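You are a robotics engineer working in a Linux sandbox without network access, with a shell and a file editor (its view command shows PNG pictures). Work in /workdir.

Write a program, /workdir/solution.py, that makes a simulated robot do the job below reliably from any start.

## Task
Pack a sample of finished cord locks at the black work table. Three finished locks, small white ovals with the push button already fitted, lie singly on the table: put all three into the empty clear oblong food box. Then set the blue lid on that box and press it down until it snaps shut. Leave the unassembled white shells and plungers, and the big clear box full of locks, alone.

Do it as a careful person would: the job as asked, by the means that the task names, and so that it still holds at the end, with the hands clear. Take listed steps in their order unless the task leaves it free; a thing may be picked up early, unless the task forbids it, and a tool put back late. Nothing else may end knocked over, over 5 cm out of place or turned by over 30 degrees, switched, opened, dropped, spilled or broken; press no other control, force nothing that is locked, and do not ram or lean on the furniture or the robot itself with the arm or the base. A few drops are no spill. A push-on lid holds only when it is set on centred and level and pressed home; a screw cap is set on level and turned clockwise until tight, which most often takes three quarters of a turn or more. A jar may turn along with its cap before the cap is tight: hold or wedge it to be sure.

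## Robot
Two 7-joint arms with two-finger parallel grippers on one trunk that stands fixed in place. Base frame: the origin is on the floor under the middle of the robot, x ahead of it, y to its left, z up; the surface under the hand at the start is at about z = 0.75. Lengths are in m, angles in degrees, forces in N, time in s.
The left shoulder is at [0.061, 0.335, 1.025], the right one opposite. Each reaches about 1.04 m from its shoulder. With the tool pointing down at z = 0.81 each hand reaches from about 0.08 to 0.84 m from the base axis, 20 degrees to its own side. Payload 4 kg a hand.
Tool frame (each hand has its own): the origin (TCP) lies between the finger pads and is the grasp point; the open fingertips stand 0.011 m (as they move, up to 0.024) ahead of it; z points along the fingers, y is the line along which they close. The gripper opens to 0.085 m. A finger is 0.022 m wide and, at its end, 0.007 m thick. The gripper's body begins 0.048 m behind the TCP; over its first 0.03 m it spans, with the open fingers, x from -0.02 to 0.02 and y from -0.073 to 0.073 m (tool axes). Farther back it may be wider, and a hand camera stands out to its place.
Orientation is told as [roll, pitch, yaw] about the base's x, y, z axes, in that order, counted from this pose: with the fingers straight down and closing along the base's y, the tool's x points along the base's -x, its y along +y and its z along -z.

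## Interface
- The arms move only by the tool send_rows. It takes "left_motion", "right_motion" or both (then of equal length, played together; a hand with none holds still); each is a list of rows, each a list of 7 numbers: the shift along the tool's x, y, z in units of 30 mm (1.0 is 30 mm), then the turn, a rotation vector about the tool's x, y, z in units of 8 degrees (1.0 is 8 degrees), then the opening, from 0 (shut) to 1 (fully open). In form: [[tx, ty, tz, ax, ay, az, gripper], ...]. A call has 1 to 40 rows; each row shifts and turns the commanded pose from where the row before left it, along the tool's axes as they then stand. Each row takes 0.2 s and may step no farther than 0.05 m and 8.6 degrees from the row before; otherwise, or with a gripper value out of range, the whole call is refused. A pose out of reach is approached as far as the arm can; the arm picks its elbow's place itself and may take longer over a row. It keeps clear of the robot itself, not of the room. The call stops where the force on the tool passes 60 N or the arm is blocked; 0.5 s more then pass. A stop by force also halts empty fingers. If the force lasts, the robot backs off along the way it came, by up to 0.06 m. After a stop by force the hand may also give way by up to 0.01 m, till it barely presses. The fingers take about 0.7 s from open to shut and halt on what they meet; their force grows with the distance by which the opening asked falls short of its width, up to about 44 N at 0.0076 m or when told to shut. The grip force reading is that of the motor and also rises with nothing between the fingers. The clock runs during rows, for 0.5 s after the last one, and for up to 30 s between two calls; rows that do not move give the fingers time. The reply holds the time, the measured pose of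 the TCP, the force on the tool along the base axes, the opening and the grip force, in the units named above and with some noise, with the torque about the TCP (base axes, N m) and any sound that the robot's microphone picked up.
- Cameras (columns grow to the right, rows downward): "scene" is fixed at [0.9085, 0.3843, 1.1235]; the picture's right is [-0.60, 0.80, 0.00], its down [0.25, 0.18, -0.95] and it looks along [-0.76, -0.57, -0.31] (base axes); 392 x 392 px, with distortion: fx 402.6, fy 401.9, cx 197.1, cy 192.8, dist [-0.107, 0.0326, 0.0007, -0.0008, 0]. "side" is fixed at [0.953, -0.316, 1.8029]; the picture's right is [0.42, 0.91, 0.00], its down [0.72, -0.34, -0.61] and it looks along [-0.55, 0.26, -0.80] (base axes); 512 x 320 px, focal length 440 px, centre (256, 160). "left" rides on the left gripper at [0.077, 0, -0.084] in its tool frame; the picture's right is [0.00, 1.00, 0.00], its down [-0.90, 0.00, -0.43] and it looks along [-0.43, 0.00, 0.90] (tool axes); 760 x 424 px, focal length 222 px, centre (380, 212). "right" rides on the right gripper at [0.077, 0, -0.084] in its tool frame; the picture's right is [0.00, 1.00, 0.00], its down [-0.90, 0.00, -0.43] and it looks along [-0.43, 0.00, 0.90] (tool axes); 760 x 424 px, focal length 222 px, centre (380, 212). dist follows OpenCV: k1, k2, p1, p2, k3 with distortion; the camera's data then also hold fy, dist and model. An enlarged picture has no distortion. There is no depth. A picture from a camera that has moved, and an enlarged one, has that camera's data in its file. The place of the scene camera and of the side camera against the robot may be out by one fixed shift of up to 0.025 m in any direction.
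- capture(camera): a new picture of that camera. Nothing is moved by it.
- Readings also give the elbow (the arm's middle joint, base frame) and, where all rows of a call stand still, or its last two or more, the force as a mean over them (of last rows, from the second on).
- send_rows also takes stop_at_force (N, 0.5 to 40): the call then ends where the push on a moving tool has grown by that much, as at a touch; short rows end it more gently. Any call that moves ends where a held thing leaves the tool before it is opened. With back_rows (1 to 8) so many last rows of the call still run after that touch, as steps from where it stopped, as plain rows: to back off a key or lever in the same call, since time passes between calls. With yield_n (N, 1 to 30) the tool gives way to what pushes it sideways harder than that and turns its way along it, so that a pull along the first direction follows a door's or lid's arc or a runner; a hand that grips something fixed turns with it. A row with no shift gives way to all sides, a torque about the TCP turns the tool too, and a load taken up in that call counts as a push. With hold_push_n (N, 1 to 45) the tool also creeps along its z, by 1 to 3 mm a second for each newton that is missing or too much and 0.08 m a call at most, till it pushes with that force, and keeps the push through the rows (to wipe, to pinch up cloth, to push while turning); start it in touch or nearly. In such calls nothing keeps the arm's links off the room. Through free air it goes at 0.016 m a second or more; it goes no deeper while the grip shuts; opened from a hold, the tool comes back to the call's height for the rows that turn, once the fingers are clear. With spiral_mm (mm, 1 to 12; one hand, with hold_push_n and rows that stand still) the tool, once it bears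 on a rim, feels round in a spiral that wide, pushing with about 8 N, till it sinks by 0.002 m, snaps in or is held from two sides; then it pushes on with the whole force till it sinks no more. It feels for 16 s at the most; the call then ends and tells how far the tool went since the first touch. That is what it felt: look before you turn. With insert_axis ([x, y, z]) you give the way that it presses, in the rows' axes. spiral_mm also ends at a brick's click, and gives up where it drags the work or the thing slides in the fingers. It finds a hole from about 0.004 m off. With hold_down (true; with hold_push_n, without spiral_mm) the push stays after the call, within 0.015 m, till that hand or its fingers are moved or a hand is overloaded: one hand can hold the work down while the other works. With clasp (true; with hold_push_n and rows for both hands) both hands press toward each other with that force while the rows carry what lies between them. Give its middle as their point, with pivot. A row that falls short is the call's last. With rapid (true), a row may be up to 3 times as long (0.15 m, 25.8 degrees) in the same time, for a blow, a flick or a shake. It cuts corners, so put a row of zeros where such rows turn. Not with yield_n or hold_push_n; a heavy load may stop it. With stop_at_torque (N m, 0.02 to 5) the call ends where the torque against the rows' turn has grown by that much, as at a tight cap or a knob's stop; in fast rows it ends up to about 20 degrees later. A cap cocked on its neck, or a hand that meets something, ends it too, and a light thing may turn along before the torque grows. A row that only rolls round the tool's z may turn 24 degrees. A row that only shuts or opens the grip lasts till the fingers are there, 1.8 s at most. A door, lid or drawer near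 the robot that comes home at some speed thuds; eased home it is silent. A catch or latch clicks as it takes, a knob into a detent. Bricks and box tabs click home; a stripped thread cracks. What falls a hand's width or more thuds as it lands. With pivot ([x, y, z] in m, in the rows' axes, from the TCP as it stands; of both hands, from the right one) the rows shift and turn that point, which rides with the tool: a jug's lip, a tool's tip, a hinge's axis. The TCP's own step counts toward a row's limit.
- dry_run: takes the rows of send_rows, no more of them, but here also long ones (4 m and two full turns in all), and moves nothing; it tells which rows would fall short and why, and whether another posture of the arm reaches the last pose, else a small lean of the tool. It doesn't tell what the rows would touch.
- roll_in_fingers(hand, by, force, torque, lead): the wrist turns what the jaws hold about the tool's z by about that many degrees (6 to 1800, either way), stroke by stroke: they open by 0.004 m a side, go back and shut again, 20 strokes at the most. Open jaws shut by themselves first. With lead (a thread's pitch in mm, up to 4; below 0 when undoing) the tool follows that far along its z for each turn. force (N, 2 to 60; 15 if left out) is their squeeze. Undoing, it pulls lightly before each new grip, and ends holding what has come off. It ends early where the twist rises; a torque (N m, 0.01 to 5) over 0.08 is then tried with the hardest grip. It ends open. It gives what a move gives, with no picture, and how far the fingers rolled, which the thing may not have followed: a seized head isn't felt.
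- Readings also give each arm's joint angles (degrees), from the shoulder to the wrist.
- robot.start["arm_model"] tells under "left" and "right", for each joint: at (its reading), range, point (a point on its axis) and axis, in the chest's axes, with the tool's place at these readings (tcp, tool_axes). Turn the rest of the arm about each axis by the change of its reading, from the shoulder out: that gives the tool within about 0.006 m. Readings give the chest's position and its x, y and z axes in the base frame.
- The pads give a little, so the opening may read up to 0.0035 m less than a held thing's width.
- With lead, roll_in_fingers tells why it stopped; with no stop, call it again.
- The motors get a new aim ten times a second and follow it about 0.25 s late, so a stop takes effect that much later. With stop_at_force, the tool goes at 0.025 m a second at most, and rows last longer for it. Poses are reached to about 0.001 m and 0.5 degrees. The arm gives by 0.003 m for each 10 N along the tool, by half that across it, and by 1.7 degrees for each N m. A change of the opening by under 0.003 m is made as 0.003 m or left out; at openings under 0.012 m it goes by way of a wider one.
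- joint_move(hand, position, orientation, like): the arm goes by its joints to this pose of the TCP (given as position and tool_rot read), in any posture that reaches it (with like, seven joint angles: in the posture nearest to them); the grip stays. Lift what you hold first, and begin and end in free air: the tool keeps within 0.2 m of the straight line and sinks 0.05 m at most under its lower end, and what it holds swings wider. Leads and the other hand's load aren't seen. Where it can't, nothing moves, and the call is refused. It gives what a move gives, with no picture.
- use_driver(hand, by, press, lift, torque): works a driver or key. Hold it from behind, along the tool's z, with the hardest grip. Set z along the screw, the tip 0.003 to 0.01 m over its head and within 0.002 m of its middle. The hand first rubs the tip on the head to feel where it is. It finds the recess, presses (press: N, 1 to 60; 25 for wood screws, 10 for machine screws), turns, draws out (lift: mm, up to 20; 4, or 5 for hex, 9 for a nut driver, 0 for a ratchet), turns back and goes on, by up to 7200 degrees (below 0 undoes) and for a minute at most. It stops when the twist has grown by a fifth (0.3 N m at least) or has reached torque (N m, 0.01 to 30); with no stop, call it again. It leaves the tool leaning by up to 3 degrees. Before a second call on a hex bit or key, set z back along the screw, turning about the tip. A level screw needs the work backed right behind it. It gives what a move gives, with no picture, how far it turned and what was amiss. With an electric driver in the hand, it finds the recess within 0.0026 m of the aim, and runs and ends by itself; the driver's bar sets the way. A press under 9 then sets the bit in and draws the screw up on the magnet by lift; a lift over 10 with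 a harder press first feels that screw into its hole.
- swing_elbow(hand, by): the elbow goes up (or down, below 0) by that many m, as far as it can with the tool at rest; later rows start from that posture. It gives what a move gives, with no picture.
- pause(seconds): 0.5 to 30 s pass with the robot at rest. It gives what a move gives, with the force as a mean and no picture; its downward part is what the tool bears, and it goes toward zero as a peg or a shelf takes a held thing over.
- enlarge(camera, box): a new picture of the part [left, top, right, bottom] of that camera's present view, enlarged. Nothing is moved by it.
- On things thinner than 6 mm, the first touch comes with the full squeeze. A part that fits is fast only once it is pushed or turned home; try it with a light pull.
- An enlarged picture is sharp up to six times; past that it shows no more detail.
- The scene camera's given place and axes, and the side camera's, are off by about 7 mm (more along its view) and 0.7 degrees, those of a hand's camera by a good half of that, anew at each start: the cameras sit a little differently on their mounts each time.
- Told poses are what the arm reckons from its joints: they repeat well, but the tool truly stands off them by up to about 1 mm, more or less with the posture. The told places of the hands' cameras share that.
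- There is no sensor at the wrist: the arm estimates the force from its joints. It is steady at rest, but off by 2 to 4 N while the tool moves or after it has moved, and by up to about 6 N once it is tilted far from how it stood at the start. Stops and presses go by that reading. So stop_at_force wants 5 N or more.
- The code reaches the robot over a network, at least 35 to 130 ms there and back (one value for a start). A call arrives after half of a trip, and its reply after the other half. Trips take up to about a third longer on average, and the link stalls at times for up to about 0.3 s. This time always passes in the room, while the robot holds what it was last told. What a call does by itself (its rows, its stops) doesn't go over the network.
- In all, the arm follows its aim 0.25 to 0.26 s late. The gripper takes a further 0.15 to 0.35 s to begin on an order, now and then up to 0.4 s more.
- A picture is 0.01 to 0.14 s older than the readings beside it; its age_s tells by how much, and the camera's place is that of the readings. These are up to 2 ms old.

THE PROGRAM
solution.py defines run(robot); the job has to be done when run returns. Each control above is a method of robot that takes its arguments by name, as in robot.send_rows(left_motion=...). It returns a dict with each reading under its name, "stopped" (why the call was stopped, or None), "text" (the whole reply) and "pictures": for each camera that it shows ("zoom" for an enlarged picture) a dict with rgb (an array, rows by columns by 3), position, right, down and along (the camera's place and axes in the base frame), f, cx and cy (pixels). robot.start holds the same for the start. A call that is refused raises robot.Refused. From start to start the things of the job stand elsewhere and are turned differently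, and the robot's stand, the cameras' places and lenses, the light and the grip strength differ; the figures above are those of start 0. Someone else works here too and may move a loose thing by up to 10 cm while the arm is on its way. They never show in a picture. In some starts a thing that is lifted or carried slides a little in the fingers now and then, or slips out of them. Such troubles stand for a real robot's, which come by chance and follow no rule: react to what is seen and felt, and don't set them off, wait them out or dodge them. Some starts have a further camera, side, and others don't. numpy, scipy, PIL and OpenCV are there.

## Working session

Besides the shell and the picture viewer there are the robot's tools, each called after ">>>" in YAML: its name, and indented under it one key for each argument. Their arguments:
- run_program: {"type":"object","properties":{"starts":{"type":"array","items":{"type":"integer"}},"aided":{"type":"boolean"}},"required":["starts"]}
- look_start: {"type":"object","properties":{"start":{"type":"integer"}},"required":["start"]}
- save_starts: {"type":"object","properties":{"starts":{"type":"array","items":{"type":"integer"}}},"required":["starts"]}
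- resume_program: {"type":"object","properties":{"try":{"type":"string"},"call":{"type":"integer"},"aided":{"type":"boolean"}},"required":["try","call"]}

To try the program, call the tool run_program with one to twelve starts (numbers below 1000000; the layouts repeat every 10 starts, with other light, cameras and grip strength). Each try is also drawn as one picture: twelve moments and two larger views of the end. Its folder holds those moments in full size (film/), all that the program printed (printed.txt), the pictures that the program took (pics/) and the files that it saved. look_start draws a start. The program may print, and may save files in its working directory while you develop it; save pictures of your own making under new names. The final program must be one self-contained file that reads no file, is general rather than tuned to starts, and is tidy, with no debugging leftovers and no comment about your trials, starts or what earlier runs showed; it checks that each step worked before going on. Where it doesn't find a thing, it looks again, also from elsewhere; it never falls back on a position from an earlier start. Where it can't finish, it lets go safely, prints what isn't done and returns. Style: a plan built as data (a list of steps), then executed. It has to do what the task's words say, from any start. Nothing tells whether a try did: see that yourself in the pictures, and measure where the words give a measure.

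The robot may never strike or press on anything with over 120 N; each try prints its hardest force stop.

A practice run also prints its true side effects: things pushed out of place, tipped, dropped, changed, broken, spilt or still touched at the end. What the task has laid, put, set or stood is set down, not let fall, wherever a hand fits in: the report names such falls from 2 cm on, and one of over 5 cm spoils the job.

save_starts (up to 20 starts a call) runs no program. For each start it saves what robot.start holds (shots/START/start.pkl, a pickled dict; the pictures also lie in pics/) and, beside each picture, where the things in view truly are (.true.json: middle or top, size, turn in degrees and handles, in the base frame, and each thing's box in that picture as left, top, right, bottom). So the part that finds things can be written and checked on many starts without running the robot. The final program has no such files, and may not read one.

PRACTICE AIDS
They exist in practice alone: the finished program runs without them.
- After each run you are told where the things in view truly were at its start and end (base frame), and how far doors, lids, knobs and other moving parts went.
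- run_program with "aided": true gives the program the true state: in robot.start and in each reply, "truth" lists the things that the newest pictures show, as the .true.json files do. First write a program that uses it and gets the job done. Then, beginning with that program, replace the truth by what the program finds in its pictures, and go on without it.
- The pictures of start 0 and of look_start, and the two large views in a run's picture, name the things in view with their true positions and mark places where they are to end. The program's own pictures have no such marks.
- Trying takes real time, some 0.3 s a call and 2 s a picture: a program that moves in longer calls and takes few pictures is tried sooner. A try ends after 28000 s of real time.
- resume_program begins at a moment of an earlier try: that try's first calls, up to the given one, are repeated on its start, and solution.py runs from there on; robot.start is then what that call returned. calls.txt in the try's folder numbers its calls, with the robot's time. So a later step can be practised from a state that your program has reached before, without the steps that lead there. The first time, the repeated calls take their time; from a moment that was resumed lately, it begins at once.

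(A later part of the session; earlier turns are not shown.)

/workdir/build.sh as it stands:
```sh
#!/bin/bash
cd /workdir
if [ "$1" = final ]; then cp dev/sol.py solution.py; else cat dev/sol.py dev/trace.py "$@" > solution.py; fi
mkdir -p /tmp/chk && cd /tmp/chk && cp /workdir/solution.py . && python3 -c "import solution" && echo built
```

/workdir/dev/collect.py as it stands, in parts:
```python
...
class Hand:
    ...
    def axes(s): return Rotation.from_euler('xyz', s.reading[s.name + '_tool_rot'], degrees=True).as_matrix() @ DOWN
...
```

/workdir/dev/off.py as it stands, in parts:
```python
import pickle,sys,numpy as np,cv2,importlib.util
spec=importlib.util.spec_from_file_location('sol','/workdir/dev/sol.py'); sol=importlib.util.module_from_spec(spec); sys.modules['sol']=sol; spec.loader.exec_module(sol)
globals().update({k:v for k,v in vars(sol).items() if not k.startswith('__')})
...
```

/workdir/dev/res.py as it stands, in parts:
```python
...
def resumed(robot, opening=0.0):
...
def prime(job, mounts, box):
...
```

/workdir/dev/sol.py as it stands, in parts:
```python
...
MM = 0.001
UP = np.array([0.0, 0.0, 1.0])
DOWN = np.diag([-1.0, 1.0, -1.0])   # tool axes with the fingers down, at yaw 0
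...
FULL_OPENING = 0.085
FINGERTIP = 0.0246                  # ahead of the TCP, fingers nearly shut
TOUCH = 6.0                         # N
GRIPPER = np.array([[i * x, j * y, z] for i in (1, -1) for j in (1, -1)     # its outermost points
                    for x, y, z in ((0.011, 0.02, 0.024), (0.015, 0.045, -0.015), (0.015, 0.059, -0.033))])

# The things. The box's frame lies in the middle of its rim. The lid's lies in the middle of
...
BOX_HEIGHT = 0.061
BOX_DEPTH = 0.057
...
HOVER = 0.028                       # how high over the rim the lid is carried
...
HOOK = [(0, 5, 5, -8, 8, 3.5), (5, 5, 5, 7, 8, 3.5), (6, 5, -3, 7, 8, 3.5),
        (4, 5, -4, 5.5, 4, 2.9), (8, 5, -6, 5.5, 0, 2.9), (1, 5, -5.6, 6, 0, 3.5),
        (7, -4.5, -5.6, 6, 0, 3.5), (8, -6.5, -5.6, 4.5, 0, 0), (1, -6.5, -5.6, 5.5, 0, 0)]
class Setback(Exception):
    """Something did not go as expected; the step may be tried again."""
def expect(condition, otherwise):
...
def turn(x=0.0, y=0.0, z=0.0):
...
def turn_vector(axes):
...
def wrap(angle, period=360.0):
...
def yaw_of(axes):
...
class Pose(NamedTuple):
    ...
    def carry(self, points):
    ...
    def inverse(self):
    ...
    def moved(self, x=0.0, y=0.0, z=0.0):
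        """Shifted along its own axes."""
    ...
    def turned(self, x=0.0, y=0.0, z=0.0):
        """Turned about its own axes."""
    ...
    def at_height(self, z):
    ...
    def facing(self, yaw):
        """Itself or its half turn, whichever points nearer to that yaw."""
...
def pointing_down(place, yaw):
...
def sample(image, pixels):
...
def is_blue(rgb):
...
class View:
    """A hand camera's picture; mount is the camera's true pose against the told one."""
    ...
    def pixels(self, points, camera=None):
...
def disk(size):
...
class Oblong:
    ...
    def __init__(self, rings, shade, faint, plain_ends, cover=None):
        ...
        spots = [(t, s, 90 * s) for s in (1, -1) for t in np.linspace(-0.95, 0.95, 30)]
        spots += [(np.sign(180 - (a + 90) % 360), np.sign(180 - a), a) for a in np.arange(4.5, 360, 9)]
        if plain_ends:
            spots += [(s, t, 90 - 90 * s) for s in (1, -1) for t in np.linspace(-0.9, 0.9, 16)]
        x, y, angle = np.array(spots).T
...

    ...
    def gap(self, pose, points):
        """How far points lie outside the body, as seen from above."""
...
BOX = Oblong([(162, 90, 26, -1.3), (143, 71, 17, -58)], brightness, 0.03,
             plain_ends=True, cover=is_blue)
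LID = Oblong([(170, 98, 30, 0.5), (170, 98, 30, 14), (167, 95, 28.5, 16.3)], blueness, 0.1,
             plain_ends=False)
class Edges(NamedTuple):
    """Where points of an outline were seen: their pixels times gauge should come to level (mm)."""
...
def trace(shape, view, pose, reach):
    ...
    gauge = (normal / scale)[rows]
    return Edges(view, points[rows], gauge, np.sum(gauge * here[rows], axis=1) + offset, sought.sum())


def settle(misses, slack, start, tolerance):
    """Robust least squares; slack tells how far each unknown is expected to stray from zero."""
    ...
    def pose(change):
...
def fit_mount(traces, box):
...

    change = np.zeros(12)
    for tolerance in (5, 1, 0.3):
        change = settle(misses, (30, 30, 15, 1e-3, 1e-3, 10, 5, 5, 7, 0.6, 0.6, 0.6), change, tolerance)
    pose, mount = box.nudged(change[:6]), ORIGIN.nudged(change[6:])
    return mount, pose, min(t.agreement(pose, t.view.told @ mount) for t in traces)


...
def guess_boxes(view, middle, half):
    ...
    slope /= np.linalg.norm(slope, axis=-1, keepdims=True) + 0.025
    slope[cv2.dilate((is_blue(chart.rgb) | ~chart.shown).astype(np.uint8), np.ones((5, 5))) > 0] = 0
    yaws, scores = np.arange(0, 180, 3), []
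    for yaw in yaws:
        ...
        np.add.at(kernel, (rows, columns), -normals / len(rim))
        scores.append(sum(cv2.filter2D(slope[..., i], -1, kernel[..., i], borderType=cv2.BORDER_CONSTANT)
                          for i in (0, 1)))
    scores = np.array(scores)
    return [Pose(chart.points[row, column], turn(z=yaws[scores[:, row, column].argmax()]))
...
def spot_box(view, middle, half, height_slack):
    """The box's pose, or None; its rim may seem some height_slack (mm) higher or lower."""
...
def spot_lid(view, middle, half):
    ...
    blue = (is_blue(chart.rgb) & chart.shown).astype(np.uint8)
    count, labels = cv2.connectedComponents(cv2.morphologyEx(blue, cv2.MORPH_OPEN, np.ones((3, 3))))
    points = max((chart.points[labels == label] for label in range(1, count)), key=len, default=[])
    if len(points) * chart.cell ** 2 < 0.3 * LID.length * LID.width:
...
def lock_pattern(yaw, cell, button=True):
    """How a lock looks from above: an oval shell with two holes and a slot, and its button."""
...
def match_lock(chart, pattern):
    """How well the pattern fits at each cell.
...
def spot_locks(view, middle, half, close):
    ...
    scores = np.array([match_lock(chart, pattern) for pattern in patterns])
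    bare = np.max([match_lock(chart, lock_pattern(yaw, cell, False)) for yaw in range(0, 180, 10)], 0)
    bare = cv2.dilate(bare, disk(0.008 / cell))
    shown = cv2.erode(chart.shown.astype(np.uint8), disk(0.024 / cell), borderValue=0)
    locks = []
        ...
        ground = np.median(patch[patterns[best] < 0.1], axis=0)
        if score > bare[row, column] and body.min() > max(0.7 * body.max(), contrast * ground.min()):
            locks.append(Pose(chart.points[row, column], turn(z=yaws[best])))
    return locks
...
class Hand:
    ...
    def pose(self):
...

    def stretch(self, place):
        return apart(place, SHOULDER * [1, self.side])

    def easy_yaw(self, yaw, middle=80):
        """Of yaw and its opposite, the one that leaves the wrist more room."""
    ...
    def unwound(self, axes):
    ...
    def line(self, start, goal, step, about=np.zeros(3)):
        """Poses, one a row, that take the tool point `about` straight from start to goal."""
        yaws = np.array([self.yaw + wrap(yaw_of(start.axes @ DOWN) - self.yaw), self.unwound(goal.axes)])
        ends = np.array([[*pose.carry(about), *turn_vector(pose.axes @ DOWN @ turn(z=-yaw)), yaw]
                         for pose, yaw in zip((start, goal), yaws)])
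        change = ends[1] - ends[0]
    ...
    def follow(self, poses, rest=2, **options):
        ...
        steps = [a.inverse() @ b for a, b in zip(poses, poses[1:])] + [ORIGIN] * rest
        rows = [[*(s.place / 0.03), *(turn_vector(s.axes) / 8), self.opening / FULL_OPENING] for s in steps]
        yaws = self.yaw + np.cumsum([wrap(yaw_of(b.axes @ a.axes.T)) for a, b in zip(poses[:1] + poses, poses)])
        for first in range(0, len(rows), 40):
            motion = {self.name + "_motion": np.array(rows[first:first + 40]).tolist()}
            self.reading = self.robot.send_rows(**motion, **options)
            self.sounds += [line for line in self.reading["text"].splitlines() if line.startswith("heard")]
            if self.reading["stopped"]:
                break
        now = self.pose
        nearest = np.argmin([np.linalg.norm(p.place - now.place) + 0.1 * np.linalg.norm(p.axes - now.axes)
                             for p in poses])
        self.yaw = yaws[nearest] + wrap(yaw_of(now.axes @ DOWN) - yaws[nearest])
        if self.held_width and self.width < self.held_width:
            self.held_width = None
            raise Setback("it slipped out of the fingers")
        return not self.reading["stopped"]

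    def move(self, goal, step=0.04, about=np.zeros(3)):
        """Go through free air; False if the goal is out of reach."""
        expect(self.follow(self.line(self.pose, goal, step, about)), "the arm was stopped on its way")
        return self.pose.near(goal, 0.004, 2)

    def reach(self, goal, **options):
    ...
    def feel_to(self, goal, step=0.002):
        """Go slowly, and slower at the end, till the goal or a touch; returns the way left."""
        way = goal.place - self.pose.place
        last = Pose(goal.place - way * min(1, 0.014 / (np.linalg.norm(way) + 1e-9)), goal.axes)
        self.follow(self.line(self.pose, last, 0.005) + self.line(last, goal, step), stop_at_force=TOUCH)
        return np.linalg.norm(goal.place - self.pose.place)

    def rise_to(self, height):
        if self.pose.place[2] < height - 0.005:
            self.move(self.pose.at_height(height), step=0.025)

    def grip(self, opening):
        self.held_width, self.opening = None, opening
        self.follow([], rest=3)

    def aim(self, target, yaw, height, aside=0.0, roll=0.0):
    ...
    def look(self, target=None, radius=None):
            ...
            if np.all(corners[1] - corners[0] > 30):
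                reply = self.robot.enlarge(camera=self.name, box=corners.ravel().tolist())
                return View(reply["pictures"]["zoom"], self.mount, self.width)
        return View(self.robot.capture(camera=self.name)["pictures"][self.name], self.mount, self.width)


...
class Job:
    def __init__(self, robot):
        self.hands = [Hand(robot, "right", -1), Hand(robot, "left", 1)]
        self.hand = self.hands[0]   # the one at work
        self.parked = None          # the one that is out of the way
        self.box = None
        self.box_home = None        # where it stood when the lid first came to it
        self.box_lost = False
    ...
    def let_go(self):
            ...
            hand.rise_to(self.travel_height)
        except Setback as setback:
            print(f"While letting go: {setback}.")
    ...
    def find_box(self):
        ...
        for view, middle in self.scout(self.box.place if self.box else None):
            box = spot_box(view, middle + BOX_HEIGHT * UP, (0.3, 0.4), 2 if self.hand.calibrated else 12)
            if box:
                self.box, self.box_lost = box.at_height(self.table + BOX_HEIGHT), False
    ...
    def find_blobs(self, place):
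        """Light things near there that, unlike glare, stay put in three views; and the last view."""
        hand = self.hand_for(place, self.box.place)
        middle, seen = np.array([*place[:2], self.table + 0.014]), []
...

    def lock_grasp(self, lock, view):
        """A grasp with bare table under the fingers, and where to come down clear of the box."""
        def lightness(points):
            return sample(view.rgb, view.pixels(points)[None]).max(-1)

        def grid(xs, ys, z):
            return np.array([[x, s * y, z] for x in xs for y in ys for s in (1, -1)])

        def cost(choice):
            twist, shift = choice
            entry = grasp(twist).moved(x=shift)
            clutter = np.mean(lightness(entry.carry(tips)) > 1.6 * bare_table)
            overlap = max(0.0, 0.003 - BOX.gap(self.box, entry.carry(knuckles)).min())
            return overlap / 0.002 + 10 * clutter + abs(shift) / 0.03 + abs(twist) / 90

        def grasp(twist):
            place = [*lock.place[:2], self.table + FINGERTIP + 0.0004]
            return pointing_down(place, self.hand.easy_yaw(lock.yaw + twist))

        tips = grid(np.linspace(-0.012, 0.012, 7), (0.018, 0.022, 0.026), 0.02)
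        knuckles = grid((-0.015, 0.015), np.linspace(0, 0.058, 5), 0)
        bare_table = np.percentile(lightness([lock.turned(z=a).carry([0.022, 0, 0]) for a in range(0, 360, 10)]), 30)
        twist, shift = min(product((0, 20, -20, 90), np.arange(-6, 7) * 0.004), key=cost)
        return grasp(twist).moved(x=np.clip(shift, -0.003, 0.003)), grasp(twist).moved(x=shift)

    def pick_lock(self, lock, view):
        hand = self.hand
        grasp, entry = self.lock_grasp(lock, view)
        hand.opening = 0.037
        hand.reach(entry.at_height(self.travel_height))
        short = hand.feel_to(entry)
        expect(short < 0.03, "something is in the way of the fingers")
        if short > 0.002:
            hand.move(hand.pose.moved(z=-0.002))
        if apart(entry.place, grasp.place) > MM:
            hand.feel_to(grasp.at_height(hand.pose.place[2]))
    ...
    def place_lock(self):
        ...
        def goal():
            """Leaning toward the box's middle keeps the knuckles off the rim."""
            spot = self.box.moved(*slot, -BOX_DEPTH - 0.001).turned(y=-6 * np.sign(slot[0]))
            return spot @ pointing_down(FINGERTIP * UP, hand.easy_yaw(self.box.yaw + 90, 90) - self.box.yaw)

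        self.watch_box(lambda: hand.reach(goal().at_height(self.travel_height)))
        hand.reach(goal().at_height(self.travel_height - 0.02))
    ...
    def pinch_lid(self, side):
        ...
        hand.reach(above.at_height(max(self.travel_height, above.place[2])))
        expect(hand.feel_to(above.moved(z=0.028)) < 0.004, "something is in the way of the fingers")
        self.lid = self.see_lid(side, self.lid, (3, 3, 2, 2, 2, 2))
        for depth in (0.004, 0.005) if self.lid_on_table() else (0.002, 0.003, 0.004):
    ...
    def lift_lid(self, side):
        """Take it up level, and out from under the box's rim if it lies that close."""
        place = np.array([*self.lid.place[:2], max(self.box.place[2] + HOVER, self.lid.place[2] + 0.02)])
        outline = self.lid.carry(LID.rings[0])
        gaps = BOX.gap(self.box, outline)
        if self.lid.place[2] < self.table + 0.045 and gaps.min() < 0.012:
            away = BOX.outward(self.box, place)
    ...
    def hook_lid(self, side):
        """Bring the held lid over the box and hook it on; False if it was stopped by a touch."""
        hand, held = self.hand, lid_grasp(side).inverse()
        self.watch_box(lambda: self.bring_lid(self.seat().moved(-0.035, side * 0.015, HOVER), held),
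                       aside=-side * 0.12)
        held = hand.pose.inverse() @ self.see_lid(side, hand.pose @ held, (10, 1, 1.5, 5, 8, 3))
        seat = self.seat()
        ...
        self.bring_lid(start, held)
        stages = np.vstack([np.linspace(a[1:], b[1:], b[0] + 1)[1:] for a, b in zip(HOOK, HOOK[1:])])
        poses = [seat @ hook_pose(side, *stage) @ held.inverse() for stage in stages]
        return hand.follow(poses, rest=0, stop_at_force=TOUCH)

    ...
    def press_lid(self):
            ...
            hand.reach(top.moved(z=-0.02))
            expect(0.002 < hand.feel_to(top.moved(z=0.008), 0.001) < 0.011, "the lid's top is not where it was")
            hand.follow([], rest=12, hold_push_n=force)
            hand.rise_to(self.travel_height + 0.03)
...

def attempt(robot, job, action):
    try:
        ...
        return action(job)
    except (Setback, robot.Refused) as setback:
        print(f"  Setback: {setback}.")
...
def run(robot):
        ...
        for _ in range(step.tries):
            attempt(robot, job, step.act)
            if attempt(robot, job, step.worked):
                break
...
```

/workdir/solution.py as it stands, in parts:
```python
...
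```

View /workdir/runs/034_start102/film.png

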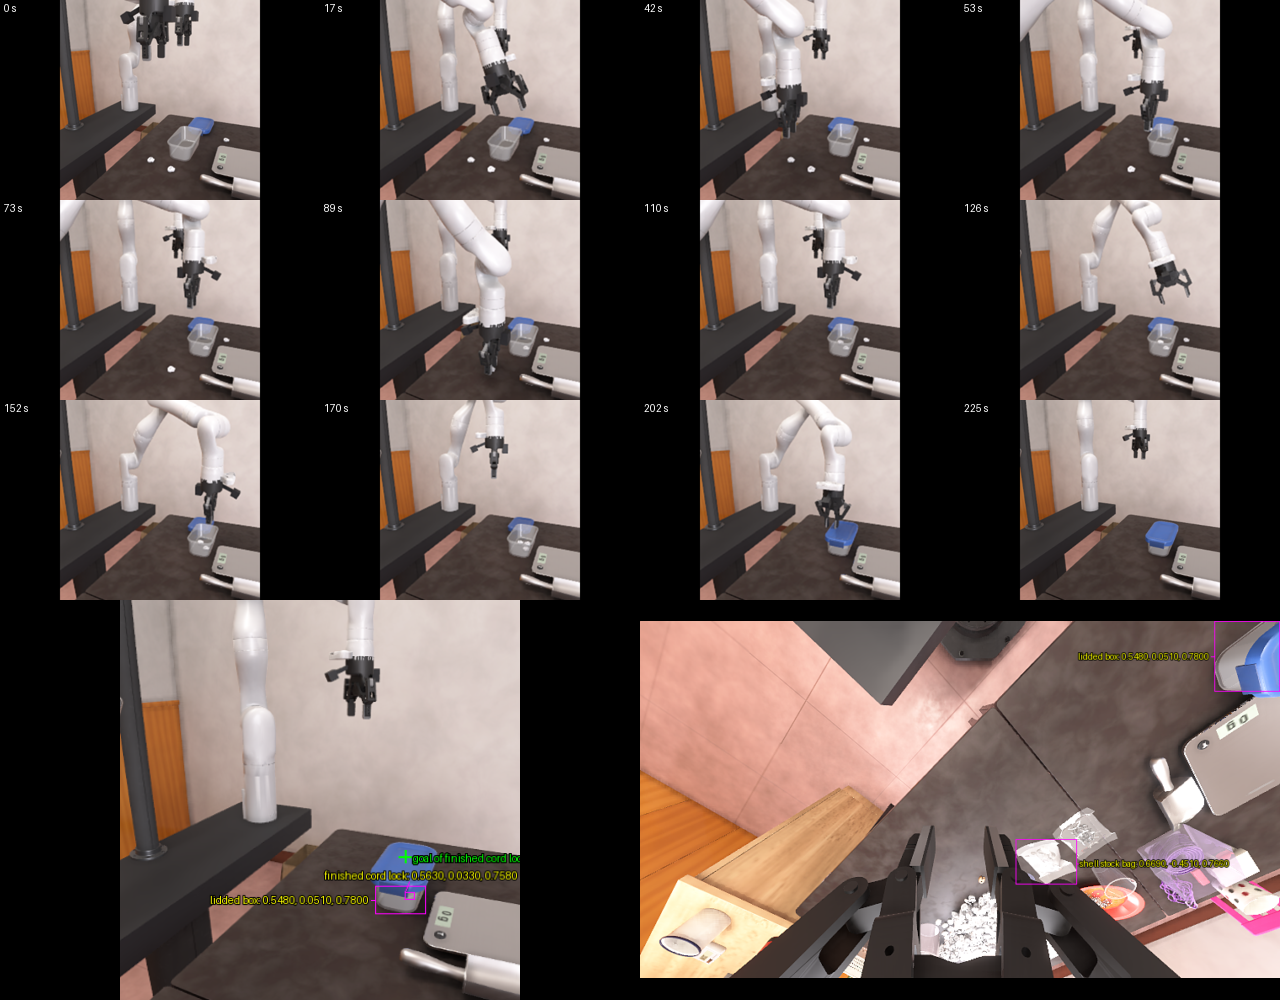

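View /workdir/runs/034_start108/film.png

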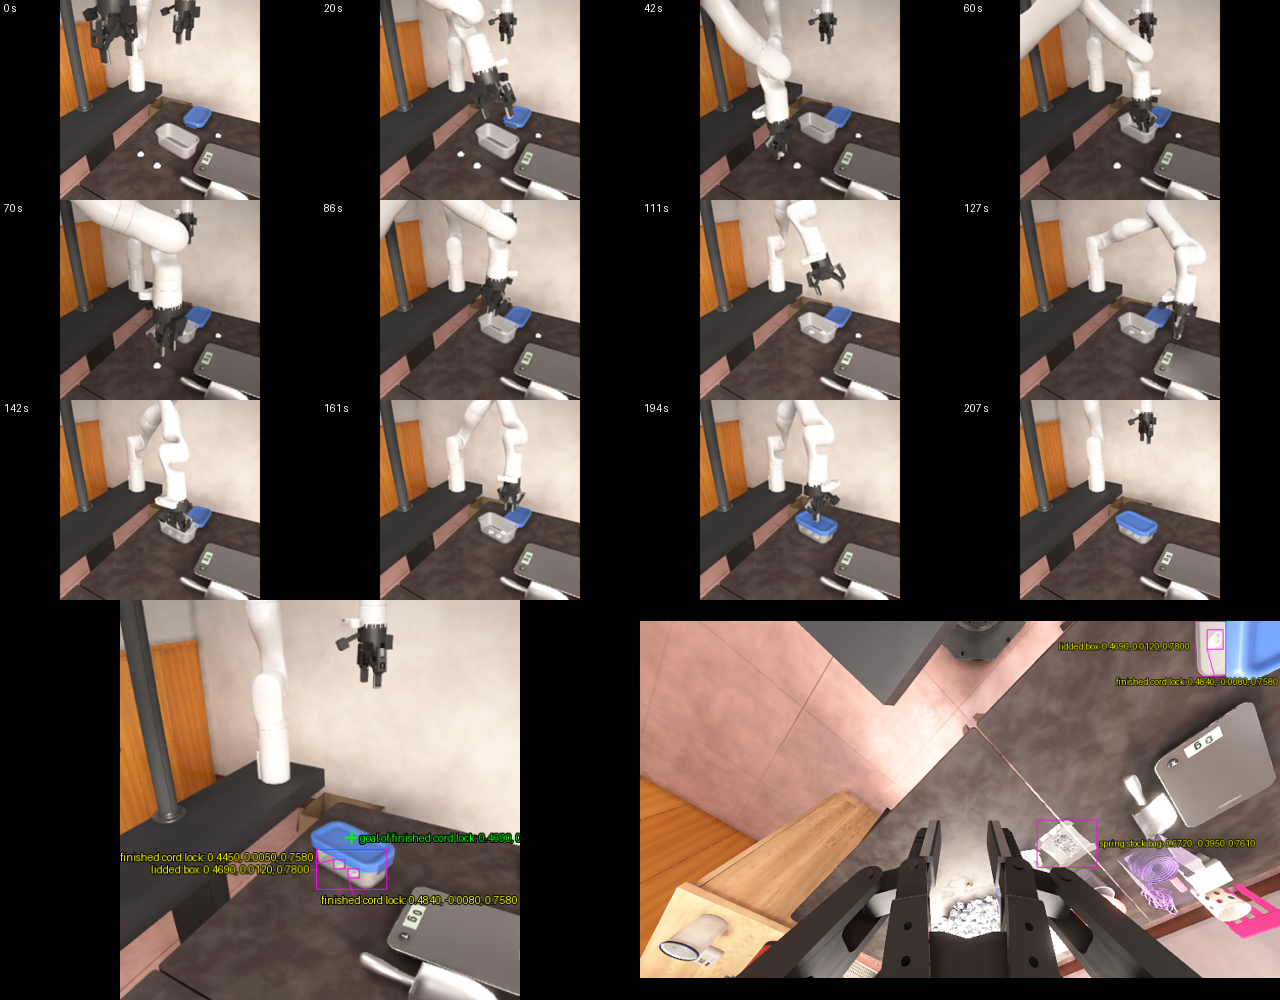

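```bash
cd /workdir && sed -n 1,32p runs/035_start102/trace.txt | cut -c1-230; sed -n 12,22p runs/035_start102/calls.txt
```

```text
Step: find the food box.
    t2.6 l n10 [0.3298, 0.4197, 1.0503] [0.1, 0.0, 44.9] F [1.2, -1.1, 1.4] w 0.0853   
    t4.1 r n5 [0.3982, -0.1379, 1.0062] [-0.1, -0.1, -19.7] F [1.5, 0.5, 0.2] w 0.0853   
     fit box 1 0.92
    t10.8 r n25 [0.4497, 0.0073, 0.978] [-0.1, -0.2, 170.0] F [1.9, -0.2, 0.4] w 0.0853   
     fit box 1 1.00
    t14.6 r n15 [0.4596, -0.0478, 0.9327] [-22.1, -0.1, -100.2] F [1.0, -0.1, -0.9] w 0.0853   
     fit box 1 0.99
    t17.1 r n8 [0.5216, -0.058, 0.9346] [22.2, 0.0, -100.0] F [2.3, 0.6, -0.4] w 0.0853   
     fit box 1 1.00
    t20.7 r n14 [0.5476, -0.0205, 0.9765] [0.3, 0.1, -19.9] F [2.6, 0.7, 0.7] w 0.0853   
     fit box 1 1.00
   calib right [ 0.4908 -1.5588  5.5092] [ 0.3764 -0.1507 -0.6021] box [ 0.4986 -0.0008  0.8102] yaw 87.6 roll 0.0 pitch 0.0 [('lidded b', [0.498, -0.001, 0.78], -92.0, 0)]
    t26.8 r n26 [0.4511, 0.0167, 0.9261] [0.1, 0.0, 160.3] F [1.3, -0.8, -0.1] w 0.0853   
     fit box 1 1.00
   box [ 0.4987 -0.0007  0.8102] yaw 87.6 roll 0.0 pitch 0.0 [('lidded b', [0.498, -0.001, 0.78], -92.0, 0)]
   packed [] [('finished', [0.63, 0.13, 0.754], 90.0, 90), ('finished', [0.49, -0.13, 0.754], 90.0, 90), ('finished', [0.41, -0.11, 0.754], 90.0, 90)]
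Step: put lock 1 of 3 into the box.
    t34.4 r n26 [0.3975, -0.1372, 1.0061] [-0.1, 0.0, -20.0] F [1.6, 0.2, -0.3] w 0.0853   
    t38.7 r n6 [0.4587, -0.1332, 0.8791] [0.0, -0.2, -24.7] F [1.8, 1.4, -0.4] w 0.0853   
   lock [ 0.4103 -0.11    0.7532] yaw 0.0 roll 0.0 pitch 0.0 grasp yaw 0 entry [0.    0.    0.021] [('finished', [0.63, 0.13, 0.754], 90.0, 90), ('finished', [0.49, -0.13, 0.754], 90.0, 90), ('finished', [0.41, -0.11, 0.754], 90.0
    t41.3 r n6 [0.4104, -0.1091, 0.8701] [-0.1, -0.1, -0.5] F [1.2, -1.1, 0.4] w 0.0374   
    t47.1 r n26 [0.4102, -0.1088, 0.7744] [0.1, 0.2, 0.4] F [0.2, 0.2, 0.4] w 0.0374 {'stop_at_force': 6.0}  
   felt 1.2 mm short t 47.1 [ 0.4102 -0.1088  0.7744] [0.2, 0.2, 0.4]
    t48.6 r n3 [0.4102, -0.1088, 0.7745] [0.1, 0.2, 0.4] F [0.1, 0.1, 0.6] w 0.0241   
   grip 0.012 -> 0.0241 29.0 [0.1, 0.1, 0.6]
    t50.6 r n7 [0.4101, -0.1104, 0.8703] [0.2, 0.1, -0.1] F [1.8, 0.4, 0.2] w 0.0241   
    t52.4 r n6 [0.5124, -0.018, 0.8689] [-6.1, -0.1, -2.3] F [1.2, 0.6, -0.7] w 0.0241   
     fit box 1 1.00
   box [ 0.4979 -0.0003  0.8101] yaw 87.5 roll -0.0 pitch 0.0 [('lidded b', [0.498, -0.001, 0.78], -92.0, 0)]
    t53.7 r n3 [0.5124, -0.0169, 0.8504] [-6.1, -0.1, -2.3] F [2.6, -0.1, -0.3] w 0.0241   
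    t58.2 r n21 [0.511, -0.0181, 0.7798] [-5.9, 0.1, -2.6] F [1.2, 0.1, 2.1] w 0.0241 {'stop_at_force': 6.0} stopped in row 20 (right hand): the force on the tool changed by as mu 
12 26.8 s send_rows
13 26.8 s enlarge
14 34.4 s send_rows
15 34.5 s capture
16 38.7 s send_rows
17 38.8 s enlarge
18 41.3 s send_rows
19 47.1 s send_rows
20 48.6 s send_rows
21 50.6 s send_rows
22 52.4 s send_rows
```

```bash
cd /workdir && cat > dev/x4.py <<'E'

def run(robot):
    r, job = resumed(robot, 0.085)
    prime(job, {'right': [0.4908, -1.5588, 5.5092, 0.3764, -0.1507, -0.6021]}, [0.4986, -0.0008, 0.8102, 87.6])
    job.hand = h = job.hands[0]; job.parked = job.hands[1]
    def show():
        job.watch_box(lambda: h.aim(job.box.place, -25, 0.2))
    show()
    for lean, shift in ((8, 0.004), (5, 0.004), (2.5, 0.004), (0, 0.004), (0, 0.0)):
        h.opening = 0.037
        tip = Pose(np.array([0.49, -0.13 - shift, job.table + 0.0004 + 0.0255 * np.sin(np.radians(lean))]), turn(x=lean))
        g = tip @ pointing_down(FINGERTIP * UP, 0)
        h.reach(Pose(g.place + g.axes[:, 2] * -0.095, g.axes))
        s = h.feel_to(g)
        print('LEAN', lean, shift, 'short %.1f' % (s * 1000))
        robot.capture(camera='scene')
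        h.move(Pose(g.place + g.axes[:, 2] * -0.095, g.axes), step=0.02)
        show()
        print('BOX', _fmt(job.box), [o for o in _true('finished cord lock') if o[1][0] > 0.45 and o[1][1] < 0])
E
./build.sh dev/res.py dev/x4.py
```

```text
built
```

>>> resume_program:
  try: "runs/035_start102"
  call: 14
  aided: true

```text
start 102: the program ran to its end; ended at 95 s after 35 calls; force stops 0; side effects: none; picture: runs/037_start102/film.png
truly, at the start (base frame, m): finished cord lock middle [0.63, 0.13, 0.754], turned 90.0 degrees; lidded box middle [0.498, -0.001, 0.78], turned -92.0 degrees; finished cord lock middle [0.49, -0.13, 0.754], turned 90.0 degrees; finished cord lock middle [0.41, -0.11, 0.754], turned 90.0 degrees; cord lock button middle [0.417, -0.11, 0.754], slid to -0.0 (shut 0.0, open 0.004); cord lock button middle [0.497, -0.13, 0.754], slid to -0.0 (shut 0.0, open 0.004); lid middle [0.51, 0.221, 0.763], turned 90.0 degrees; bench scale tare button middle [0.634, -0.085, 0.769], slid to -0.0 (shut 0.0, open 0.002); parts scoop middle [0.698, -0.162, 0.771], turned -180.0 degrees; cord lock button middle [0.637, 0.13, 0.754], slid to -0.0 (shut 0.0, open 0.004)
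truly, at the end (base frame, m): finished cord lock middle [0.63, 0.13, 0.754], turned 90.0 degrees; lidded box middle [0.498, 0.005, 0.78], turned -92.0 degrees; finished cord lock middle [0.49, -0.13, 0.754], turned 90.0 degrees; finished cord lock middle [0.41, -0.11, 0.754], turned 90.0 degrees; bench scale tare button middle [0.634, -0.085, 0.769], slid to -0.0 (shut 0.0, open 0.002); cord lock button middle [0.497, -0.13, 0.754], slid to -0.0 (shut 0.0, open 0.004); cord lock button middle [0.417, -0.11, 0.754], slid to -0.0 (shut 0.0, open 0.004); bench scale middle [0.72, -0.03, 0.759], turned -90.0 degrees; cord lock button middle [0.637, 0.13, 0.754], slid to -0.0 (shut 0.0, open 0.004); parts scoop middle [0.698, -0.162, 0.771], turned -180.0 degrees; lid middle [0.51, 0.221, 0.763], turned 90.0 degrees; spring stock bag middle [0.672, -0.345, 0.761]; work lamp middle [0.88, 0.111, 0.978], turned 0.0 degrees; purple cord bag middle [0.876, -0.217, 0.785]; long lilac cord middle [0.876, -0.214, 0.782]; long lilac cord middle [0.874, -0.217, 0.778]
truly, parts that move: cord lock button slides from 0 (shut) to 4 (open) mm: -0 at the start, -0 to -0 on the way, -0 at the end; bench scale tare button slides from 0 (shut) to 2 (open) mm: -0 at the start, -0 to -0 on the way, -0 at the end
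LEAN 8 0.004 short 1.0
BOX [ 0.4987 -0.0009  0.8104] yaw 87.6 roll -0.0 pitch 0.0 [('finished', [0.49, -0.13, 0.754], 90.0, 90)]
LEAN 5 0.004 short 1.8
BOX [ 0.4985 -0.0007  0.8103] yaw 87.6 roll -0.0 pitch 0.0 [('finished', [0.49, -0.13, 0.754], 90.0, 90)]
LEAN 2.5 0.004 short 1.3
BOX [ 0.4986 -0.0006  0.8104] yaw 87.6 roll -0.0 pitch 0.0 [('finished', [0.49, -0.13, 0.754], 90.0, 90)]
LEAN 0 0.004 short 1.0
BOX [0.4983 0.0012 0.8104] yaw 87.7 roll -0.0 pitch 0.0 [('finished', [0.49, -0.13, 0.754], 90.0, 90)]
LEAN 0 0.0 short 0.1
BOX [0.4987 0.0053 0.8103] yaw 87.9 roll -0.0 pitch 0.0 [('finished', [0.49, -0.13, 0.754], 90.0, 90)]
```

```bash
cd /workdir && grep -v "fit\|   box" runs/037_start102/trace.txt | cut -c1-200
```

```text
    t37.8 r n8 [0.5462, -0.0239, 0.9259] [-0.1, 0.1, -24.8] F [1.1, 0.8, -0.3] w 0.0853   
    t39.7 r n6 [0.489, -0.1504, 0.8716] [7.7, -0.2, -0.1] F [2.3, 0.5, -0.4] w 0.0374   
    t45.4 r n26 [0.4897, -0.1366, 0.7769] [8.2, 0.0, -0.1] F [0.0, -1.2, 0.1] w 0.0371 {'stop_at_force': 6.0}  
   felt 1.0 mm short t 45.4 [ 0.4897 -0.1366  0.7769] [0.0, -1.2, 0.1]
LEAN 8 0.004 short 1.0
    t47.5 r n7 [0.4903, -0.151, 0.8714] [8.2, -0.1, -0.2] F [1.2, 0.3, -0.7] w 0.0374   
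    t49.2 r n6 [0.5444, -0.0225, 0.9253] [-0.2, 0.1, -24.9] F [0.7, 0.7, 1.1] w 0.0374   
BOX [ 0.4987 -0.0009  0.8104] yaw 87.6 roll -0.0 pitch 0.0 [('finished', [0.49, -0.13, 0.754], 90.0, 90)]
    t51.1 r n6 [0.4906, -0.1452, 0.8706] [5.2, -0.2, 0.2] F [1.3, 0.7, -0.2] w 0.0374   
    t56.9 r n26 [0.4913, -0.1366, 0.7776] [5.0, 0.2, 0.2] F [2.0, 1.1, -0.9] w 0.0374 {'stop_at_force': 6.0}  
   felt 1.8 mm short t 56.9 [ 0.4913 -0.1366  0.7776] [2.0, 1.1, -0.9]
LEAN 5 0.004 short 1.8
    t58.9 r n7 [0.4894, -0.1439, 0.8712] [5.0, 0.1, -0.3] F [0.9, 1.2, 0.9] w 0.0374   
    t60.6 r n6 [0.5453, -0.0224, 0.9253] [0.2, -0.2, -24.9] F [2.0, -0.6, -1.4] w 0.0374   
BOX [ 0.4985 -0.0007  0.8103] yaw 87.6 roll -0.0 pitch 0.0 [('finished', [0.49, -0.13, 0.754], 90.0, 90)]
    t62.5 r n6 [0.4899, -0.14, 0.872] [2.4, 0.1, 0.0] F [0.9, 1.3, -0.6] w 0.0374   
    t68.3 r n26 [0.4901, -0.1358, 0.7743] [2.5, -0.2, 0.0] F [0.7, 0.9, 0.4] w 0.0371 {'stop_at_force': 6.0}  
   felt 1.3 mm short t 68.3 [ 0.4901 -0.1358  0.7743] [0.7, 0.9, 0.4]
LEAN 2.5 0.004 short 1.3
    t70.3 r n7 [0.4907, -0.1389, 0.8703] [2.3, 0.0, -0.1] F [1.4, 0.4, 0.3] w 0.0374   
    t72.0 r n6 [0.5447, -0.0227, 0.926] [0.1, 0.0, -25.0] F [2.4, -0.3, 0.1] w 0.0374   
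BOX [ 0.4986 -0.0006  0.8104] yaw 87.6 roll -0.0 pitch 0.0 [('finished', [0.49, -0.13, 0.754], 90.0, 90)]
    t73.9 r n6 [0.4904, -0.1344, 0.8694] [0.3, -0.1, 0.1] F [1.6, 1.3, -0.4] w 0.0374   
    t79.7 r n26 [0.4899, -0.1347, 0.7737] [0.0, 0.5, 0.0] F [2.0, -1.8, 0.6] w 0.0371 {'stop_at_force': 6.0}  
   felt 1.0 mm short t 79.7 [ 0.4899 -0.1347  0.7737] [2.0, -1.8, 0.6]
LEAN 0 0.004 short 1.0
    t81.7 r n7 [0.4898, -0.1338, 0.8697] [-0.3, -0.2, 0.0] F [2.5, -0.2, 0.1] w 0.0374   
    t83.4 r n6 [0.5452, -0.0226, 0.9258] [0.0, -0.2, -25.0] F [-0.1, -0.9, -0.5] w 0.0374   
BOX [0.4983 0.0012 0.8104] yaw 87.7 roll -0.0 pitch 0.0 [('finished', [0.49, -0.13, 0.754], 90.0, 90)]
    t85.3 r n6 [0.4901, -0.1298, 0.8693] [0.3, 0.4, -0.1] F [1.4, 0.1, -0.6] w 0.0374   
    t91.1 r n26 [0.4899, -0.13, 0.7743] [0.0, -0.1, -0.1] F [1.3, -0.2, 0.1] w 0.0371 {'stop_at_force': 6.0}  
   felt 0.1 mm short t 91.1 [ 0.4899 -0.13    0.7743] [1.3, -0.2, 0.1]
LEAN 0 0.0 short 0.1
    t93.1 r n7 [0.49, -0.1296, 0.8691] [-0.1, 0.2, 0.3] F [1.1, 1.2, -1.0] w 0.0374   
    t94.8 r n6 [0.5452, -0.0212, 0.9263] [-0.1, -0.3, -25.2] F [2.0, 0.0, -0.1] w 0.0374   
BOX [0.4987 0.0053 0.8103] yaw 87.9 roll -0.0 pitch 0.0 [('finished', [0.49, -0.13, 0.754], 90.0, 90)]
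```

```bash
cd /workdir && cp dev/sol.py dev/sol_v3.py && python3 - <<'E'
p='dev/sol.py'; s=open(p).read()
def rep(a,b,n=1):
    global s
    assert s.count(a)==n,(s.count(a),a)
    s=s.replace(a,b)

rep('''GRIPPER = np.array([[i * x, j * y, z] for i in (1, -1) for j in (1, -1)     # its outermost points
                    for x, y, z in ((0.011, 0.02, 0.024), (0.015, 0.045, -0.015), (0.015, 0.059, -0.033))])
''','''FINGER = [(0.011, 0.02, 0.024), (0.015, 0.045, -0.015), (0.015, 0.059, -0.033)]     # its outline
GRIPPER = np.array([(i * x, j * y, z) for i in (1, -1) for j in (1, -1) for x, y, z in FINGER])
''')
rep('''        spots += [(np.sign(180 - (a + 90) % 360), np.sign(180 - a), a) for a in np.arange(4.5, 360, 9)]
''','''        spots += [(np.sign(180 - (a + 90) % 360), np.sign(180 - a), a)
                  for a in np.arange(4.5, 360, 9)]
''')
rep('''    return Edges(view, points[rows], gauge, np.sum(gauge * here[rows], axis=1) + offset, sought.sum())
''','''    level = np.sum(gauge * here[rows], axis=1) + offset
    return Edges(view, points[rows], gauge, level, sought.sum())
''')
rep('''    change = np.zeros(12)
    for tolerance in (5, 1, 0.3):
        change = settle(misses, (30, 30, 15, 1e-3, 1e-3, 10, 5, 5, 7, 0.6, 0.6, 0.6), change, tolerance)
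''','''    box_slack, mount_slack = (30, 30, 15, 1e-3, 1e-3, 10), (5, 5, 7, 0.6, 0.6, 0.6)
    change = np.zeros(12)
    for tolerance in (5, 1, 0.3):
        change = settle(misses, box_slack + mount_slack, change, tolerance)
''')
rep('''    slope[cv2.dilate((is_blue(chart.rgb) | ~chart.shown).astype(np.uint8), np.ones((5, 5))) > 0] = 0
''','''    hidden = is_blue(chart.rgb) | ~chart.shown
    slope[cv2.dilate(hidden.astype(np.uint8), np.ones((5, 5))) > 0] = 0
''')
rep('''        scores.append(sum(cv2.filter2D(slope[..., i], -1, kernel[..., i], borderType=cv2.BORDER_CONSTANT)
                          for i in (0, 1)))
''','''        scores.append(sum(cv2.filter2D(slope[..., i], -1, kernel[..., i],
                                       borderType=cv2.BORDER_CONSTANT) for i in (0, 1)))
''')
rep('''    count, labels = cv2.connectedComponents(cv2.morphologyEx(blue, cv2.MORPH_OPEN, np.ones((3, 3))))
''','''    blue = cv2.morphologyEx(blue, cv2.MORPH_OPEN, np.ones((3, 3)))
    count, labels = cv2.connectedComponents(blue)
''')
rep('''    bare = np.max([match_lock(chart, lock_pattern(yaw, cell, False)) for yaw in range(0, 180, 10)], 0)
    bare = cv2.dilate(bare, disk(0.008 / cell))
''','''    bare = [match_lock(chart, lock_pattern(yaw, cell, button=False)) for yaw in range(0, 180, 10)]
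    bare = cv2.dilate(np.max(bare, axis=0), disk(0.008 / cell))
''')
rep('''        if score > bare[row, column] and body.min() > max(0.7 * body.max(), contrast * ground.min()):
''','''        is_white = body.min() > max(0.7 * body.max(), contrast * ground.min())
        if is_white and score > bare[row, column]:
''')
rep('''    def stretch(self, place):
''','''    def call(self, control, **arguments):
        try:
            return control(**arguments)
        except self.robot.Refused as refusal:
            raise Setback(f"the robot refused ({refusal})") from refusal

    def stretch(self, place):
''')
rep('''        yaws = np.array([self.yaw + wrap(yaw_of(start.axes @ DOWN) - self.yaw), self.unwound(goal.axes)])
        ends = np.array([[*pose.carry(about), *turn_vector(pose.axes @ DOWN @ turn(z=-yaw)), yaw]
''','''        yaws = self.yaw + wrap(yaw_of(start.axes @ DOWN) - self.yaw), self.unwound(goal.axes)
        ends = np.array([[*pose.carry(about), *turn_vector(pose.axes @ DOWN @ turn(z=-yaw)), yaw]
''')
rep('''        rows = [[*(s.place / 0.03), *(turn_vector(s.axes) / 8), self.opening / FULL_OPENING] for s in steps]
        yaws = self.yaw + np.cumsum([wrap(yaw_of(b.axes @ a.axes.T)) for a, b in zip(poses[:1] + poses, poses)])
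        for first in range(0, len(rows), 40):
            motion = {self.name + "_motion": np.array(rows[first:first + 40]).tolist()}
            self.reading = self.robot.send_rows(**motion, **options)
            self.sounds += [line for line in self.reading["text"].splitlines() if line.startswith("heard")]
            if self.reading["stopped"]:
                break
        now = self.pose
        nearest = np.argmin([np.linalg.norm(p.place - now.place) + 0.1 * np.linalg.norm(p.axes - now.axes)
                             for p in poses])
        self.yaw = yaws[nearest] + wrap(yaw_of(now.axes @ DOWN) - yaws[nearest])
        if self.held_width and self.width < self.held_width:
            self.held_width = None
            raise Setback("it slipped out of the fingers")
        return not self.reading["stopped"]
''','''        rows = [[*(step.place / 0.03), *(turn_vector(step.axes) / 8), self.opening / FULL_OPENING]
                for step in steps]
        for first in range(0, len(rows), 40):
            motion = {self.name + "_motion": np.array(rows[first:first + 40]).tolist()}
            self.reading = self.call(self.robot.send_rows, **motion, **options)
            self.sounds += [line for line in self.reading["text"].splitlines()
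                            if line.startswith("heard")]
            if self.reading["stopped"]:
                break
        self.count_turns(poses)
        if self.held_width and self.width < self.held_width:
            self.held_width = None
            raise Setback("it slipped out of the fingers")
        return not self.reading["stopped"]

    def count_turns(self, poses):
        """Carry the yaw on along these poses, as far as the hand got."""
        now = self.pose
        got = np.argmin([np.linalg.norm(pose.place - now.place)
                         + 0.1 * np.linalg.norm(pose.axes - now.axes) for pose in poses])
        yaw = self.yaw + sum(yaw_of(b.axes @ a.axes.T) for a, b in zip(poses[:got], poses[1:]))
        self.yaw = yaw + wrap(yaw_of(now.axes @ DOWN) - yaw)
''')
rep('''        expect(self.follow(self.line(self.pose, goal, step, about)), "the arm was stopped on its way")
''','''        expect(self.follow(self.line(self.pose, goal, step, about)), "the arm was stopped")
''')
rep('''        """Go slowly, and slower at the end, till the goal or a touch; returns the way left."""
        way = goal.place - self.pose.place
        last = Pose(goal.place - way * min(1, 0.014 / (np.linalg.norm(way) + 1e-9)), goal.axes)
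        self.follow(self.line(self.pose, last, 0.005) + self.line(last, goal, step), stop_at_force=TOUCH)
        return np.linalg.norm(goal.place - self.pose.place)
''','''        """Go slowly, and slower at the end, till the goal or a touch; returns the way left.

        The force reading wavers, so a touch far from the goal counts only when it is felt twice.
        """
        for _ in range(2):
            way = goal.place - self.pose.place
            last = Pose(goal.place - way * min(1, 0.014 / (np.linalg.norm(way) + 1e-9)), goal.axes)
            poses = self.line(self.pose, last, 0.005) + self.line(last, goal, step)
            self.follow(poses, stop_at_force=TOUCH)
            left = np.linalg.norm(goal.place - self.pose.place)
            if left < 0.014:
                break
        return left
''')
rep('''                reply = self.robot.enlarge(camera=self.name, box=corners.ravel().tolist())
                return View(reply["pictures"]["zoom"], self.mount, self.width)
        return View(self.robot.capture(camera=self.name)["pictures"][self.name], self.mount, self.width)
''','''                box = corners.ravel().tolist()
                reply = self.call(self.robot.enlarge, camera=self.name, box=box)
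                return View(reply["pictures"]["zoom"], self.mount, self.width)
        reply = self.call(self.robot.capture, camera=self.name)
        return View(reply["pictures"][self.name], self.mount, self.width)
''')
rep('''            box = spot_box(view, middle + BOX_HEIGHT * UP, (0.3, 0.4), 2 if self.hand.calibrated else 12)
''','''            height_slack = 2 if self.hand.calibrated else 12
            box = spot_box(view, middle + BOX_HEIGHT * UP, (0.3, 0.4), height_slack)
''')
rep('''        """Light things near there that, unlike glare, stay put in three views; and the last view."""
''','''        """Light things near there that, unlike glare, stay put in three views; and the last one."""
''')
a=s.index('    def lock_grasp(self'); b=s.index('    def pick_lock(self')
s=s[:a]+'''    def lock_grasp(self, lock, view):
        """A grasp with bare table under the fingers, and where to come down clear of the box.

        The fingers take the shell by its ends. To make room the hand may twist, lean or come
        in from the side; only as a last resort does it close across the lock's button.
        """
        def lightness(points):
            return sample(view.rgb, view.pixels(points)[None]).max(-1)

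        def grid(xs, ys, z):
            return np.array([[x, side * y, z] for x in xs for y in ys for side in (1, -1)])

        def grasp(twist, lean):
            spot = Pose(lock.place, turn(z=self.hand.easy_yaw(lock.yaw + twist)))
            spot = spot.at_height(self.table).moved(0, -0.75 * MM * lean, 0.4 * MM * max(1, abs(lean)))
            return spot.turned(x=lean) @ pointing_down(FINGERTIP * UP, 0)

        def cost(choice):
            twist, lean, shift = choice
            entry = grasp(twist, lean).moved(x=shift)
            clutter = np.mean(lightness(entry.carry(tips)) > 1.6 * bare_table)
            overlap = max(0.0, 0.004 - BOX.gap(self.box, entry.carry(knuckles)).min())
            return (overlap / 0.002 + 10 * clutter + (twist / 45) ** 2 + abs(twist) / 200
                    + abs(lean) / 4 + abs(shift) / 0.03)

        tips = grid(np.linspace(-0.012, 0.012, 7), (0.018, 0.022, 0.026), 0.02)
        knuckles = grid((-0.015, 0.015), np.linspace(0, 0.055, 5), FINGERTIP - BOX_HEIGHT)
        around = [lock.turned(z=angle).carry([0.022, 0, 0]) for angle in range(0, 360, 10)]
        bare_table = np.percentile(lightness(around), 30)
        choices = product((0, 20, -20, 90), (0, 4, -4), np.arange(-6, 7) * 0.004)
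        twist, lean, shift = min(choices, key=cost)
        best = grasp(twist, lean)
        return best.moved(x=np.clip(shift, -0.003, 0.003)), best.moved(x=shift)

'''+s[b:]
rep('''            spot = self.box.moved(*slot, -BOX_DEPTH - 0.001).turned(y=-6 * np.sign(slot[0]))
            return spot @ pointing_down(FINGERTIP * UP, hand.easy_yaw(self.box.yaw + 90, 90) - self.box.yaw)
''','''            spot = self.box.moved(*slot, -BOX_DEPTH - 0.001).turned(y=-6 * np.sign(slot[0]))
            across = hand.easy_yaw(self.box.yaw + 90, 90) - self.box.yaw
            return spot @ pointing_down(FINGERTIP * UP, across)
''')
rep('''        hand = self.hand
        return self.box.facing(hand.easy_yaw(self.box.yaw, np.clip(hand.side * hand.yaw, 70, 210)) + 180)
''','''        hand = self.hand
        yaw = hand.easy_yaw(self.box.yaw, np.clip(hand.side * hand.yaw, 70, 210))
        return self.box.facing(yaw + 180)
''')
rep('''        expect(hand.feel_to(above.moved(z=0.028)) < 0.004, "something is in the way of the fingers")
''','''        expect(hand.feel_to(above.moved(z=0.028)) < 0.004, "something is in the fingers' way")
''')
rep('''        expect(short < 0.03, "something is in the way of the fingers")
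''','''        expect(short < 0.03, "something is in the fingers' way")
''')
rep('''        place = np.array([*self.lid.place[:2], max(self.box.place[2] + HOVER, self.lid.place[2] + 0.02)])
        outline = self.lid.carry(LID.rings[0])
        gaps = BOX.gap(self.box, outline)
''','''        height = max(self.box.place[2] + HOVER, self.lid.place[2] + 0.02)
        place = self.lid.at_height(height).place
        gaps = BOX.gap(self.box, self.lid.carry(LID.rings[0]))
''')
rep('''        hand, held = self.hand, lid_grasp(side).inverse()
        self.watch_box(lambda: self.bring_lid(self.seat().moved(-0.035, side * 0.015, HOVER), held),
                       aside=-side * 0.12)
''','''        hand, held = self.hand, lid_grasp(side).inverse()
        hover = (-0.035, side * 0.015, HOVER)
        self.watch_box(lambda: self.bring_lid(self.seat().moved(*hover), held), -side * 0.12)
''')
rep('''        stages = np.vstack([np.linspace(a[1:], b[1:], b[0] + 1)[1:] for a, b in zip(HOOK, HOOK[1:])])
''','''        stages = np.vstack([np.linspace(a[1:], b[1:], b[0] + 1)[1:]
                            for a, b in zip(HOOK, HOOK[1:])])
''')
rep('''            expect(0.002 < hand.feel_to(top.moved(z=0.008), 0.001) < 0.011, "the lid's top is not where it was")
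''','''            short = hand.feel_to(top.moved(z=0.008), 0.001)
            expect(0.002 < short < 0.011, "the lid's top is not where it was")
''')
rep('''def attempt(robot, job, action):''','''def attempt(job, action):''')
rep('''    except (Setback, robot.Refused) as setback:''','''    except Setback as setback:''')
rep('''attempt(robot, job, step.act)''','''attempt(job, step.act)''')
rep('''attempt(robot, job, step.worked)''','''attempt(job, step.worked)''')
open(p,'w').write(s)
E
awk 'length>100{print FILENAME":"FNR": "length": "$0}' dev/sol.py; python3 -m pyflakes dev/sol.py 2>&1 | head; cat dev/off.py | head -50
```

```text
dev/sol.py:863: 103:             spot = spot.at_height(self.table).moved(0, -0.75 * MM * lean, 0.4 * MM * max(1, abs(lean)))
python3.13: No module named pyflakes
import pickle,sys,numpy as np,cv2,importlib.util
spec=importlib.util.spec_from_file_location('sol','/workdir/dev/sol.py'); sol=importlib.util.module_from_spec(spec); sys.modules['sol']=sol; spec.loader.exec_module(sol)
globals().update({k:v for k,v in vars(sol).items() if not k.startswith('__')})
np.set_printoptions(precision=4,suppress=True,linewidth=200)
def mk(v,told=False):
    w=View.__new__(View); w.rgb=v['rgb'].astype(np.float32); w.told=Pose(*v['told']); w.camera=Pose(*v['told' if told else 'camera'])
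    w.f=v['f']; w.centre=v['centre']; w.size=np.array(w.rgb.shape[1::-1]); w.finger_gap=v['gap']; return w
def load(run): return pickle.load(open(f'/workdir/runs/{run}/views.pkl','rb'))
def tr(v,name):
    return next((o for o in (v['truth'] or []) if o['name']==name),None)
def fmt(p):
    if p is None: return 'None'
    v = turn_vector(turn(z=-p.yaw) @ p.axes)
    return '%s yaw %.1f roll %.1f pitch %.1f' % (p.place, p.yaw, v[0], v[1])
```

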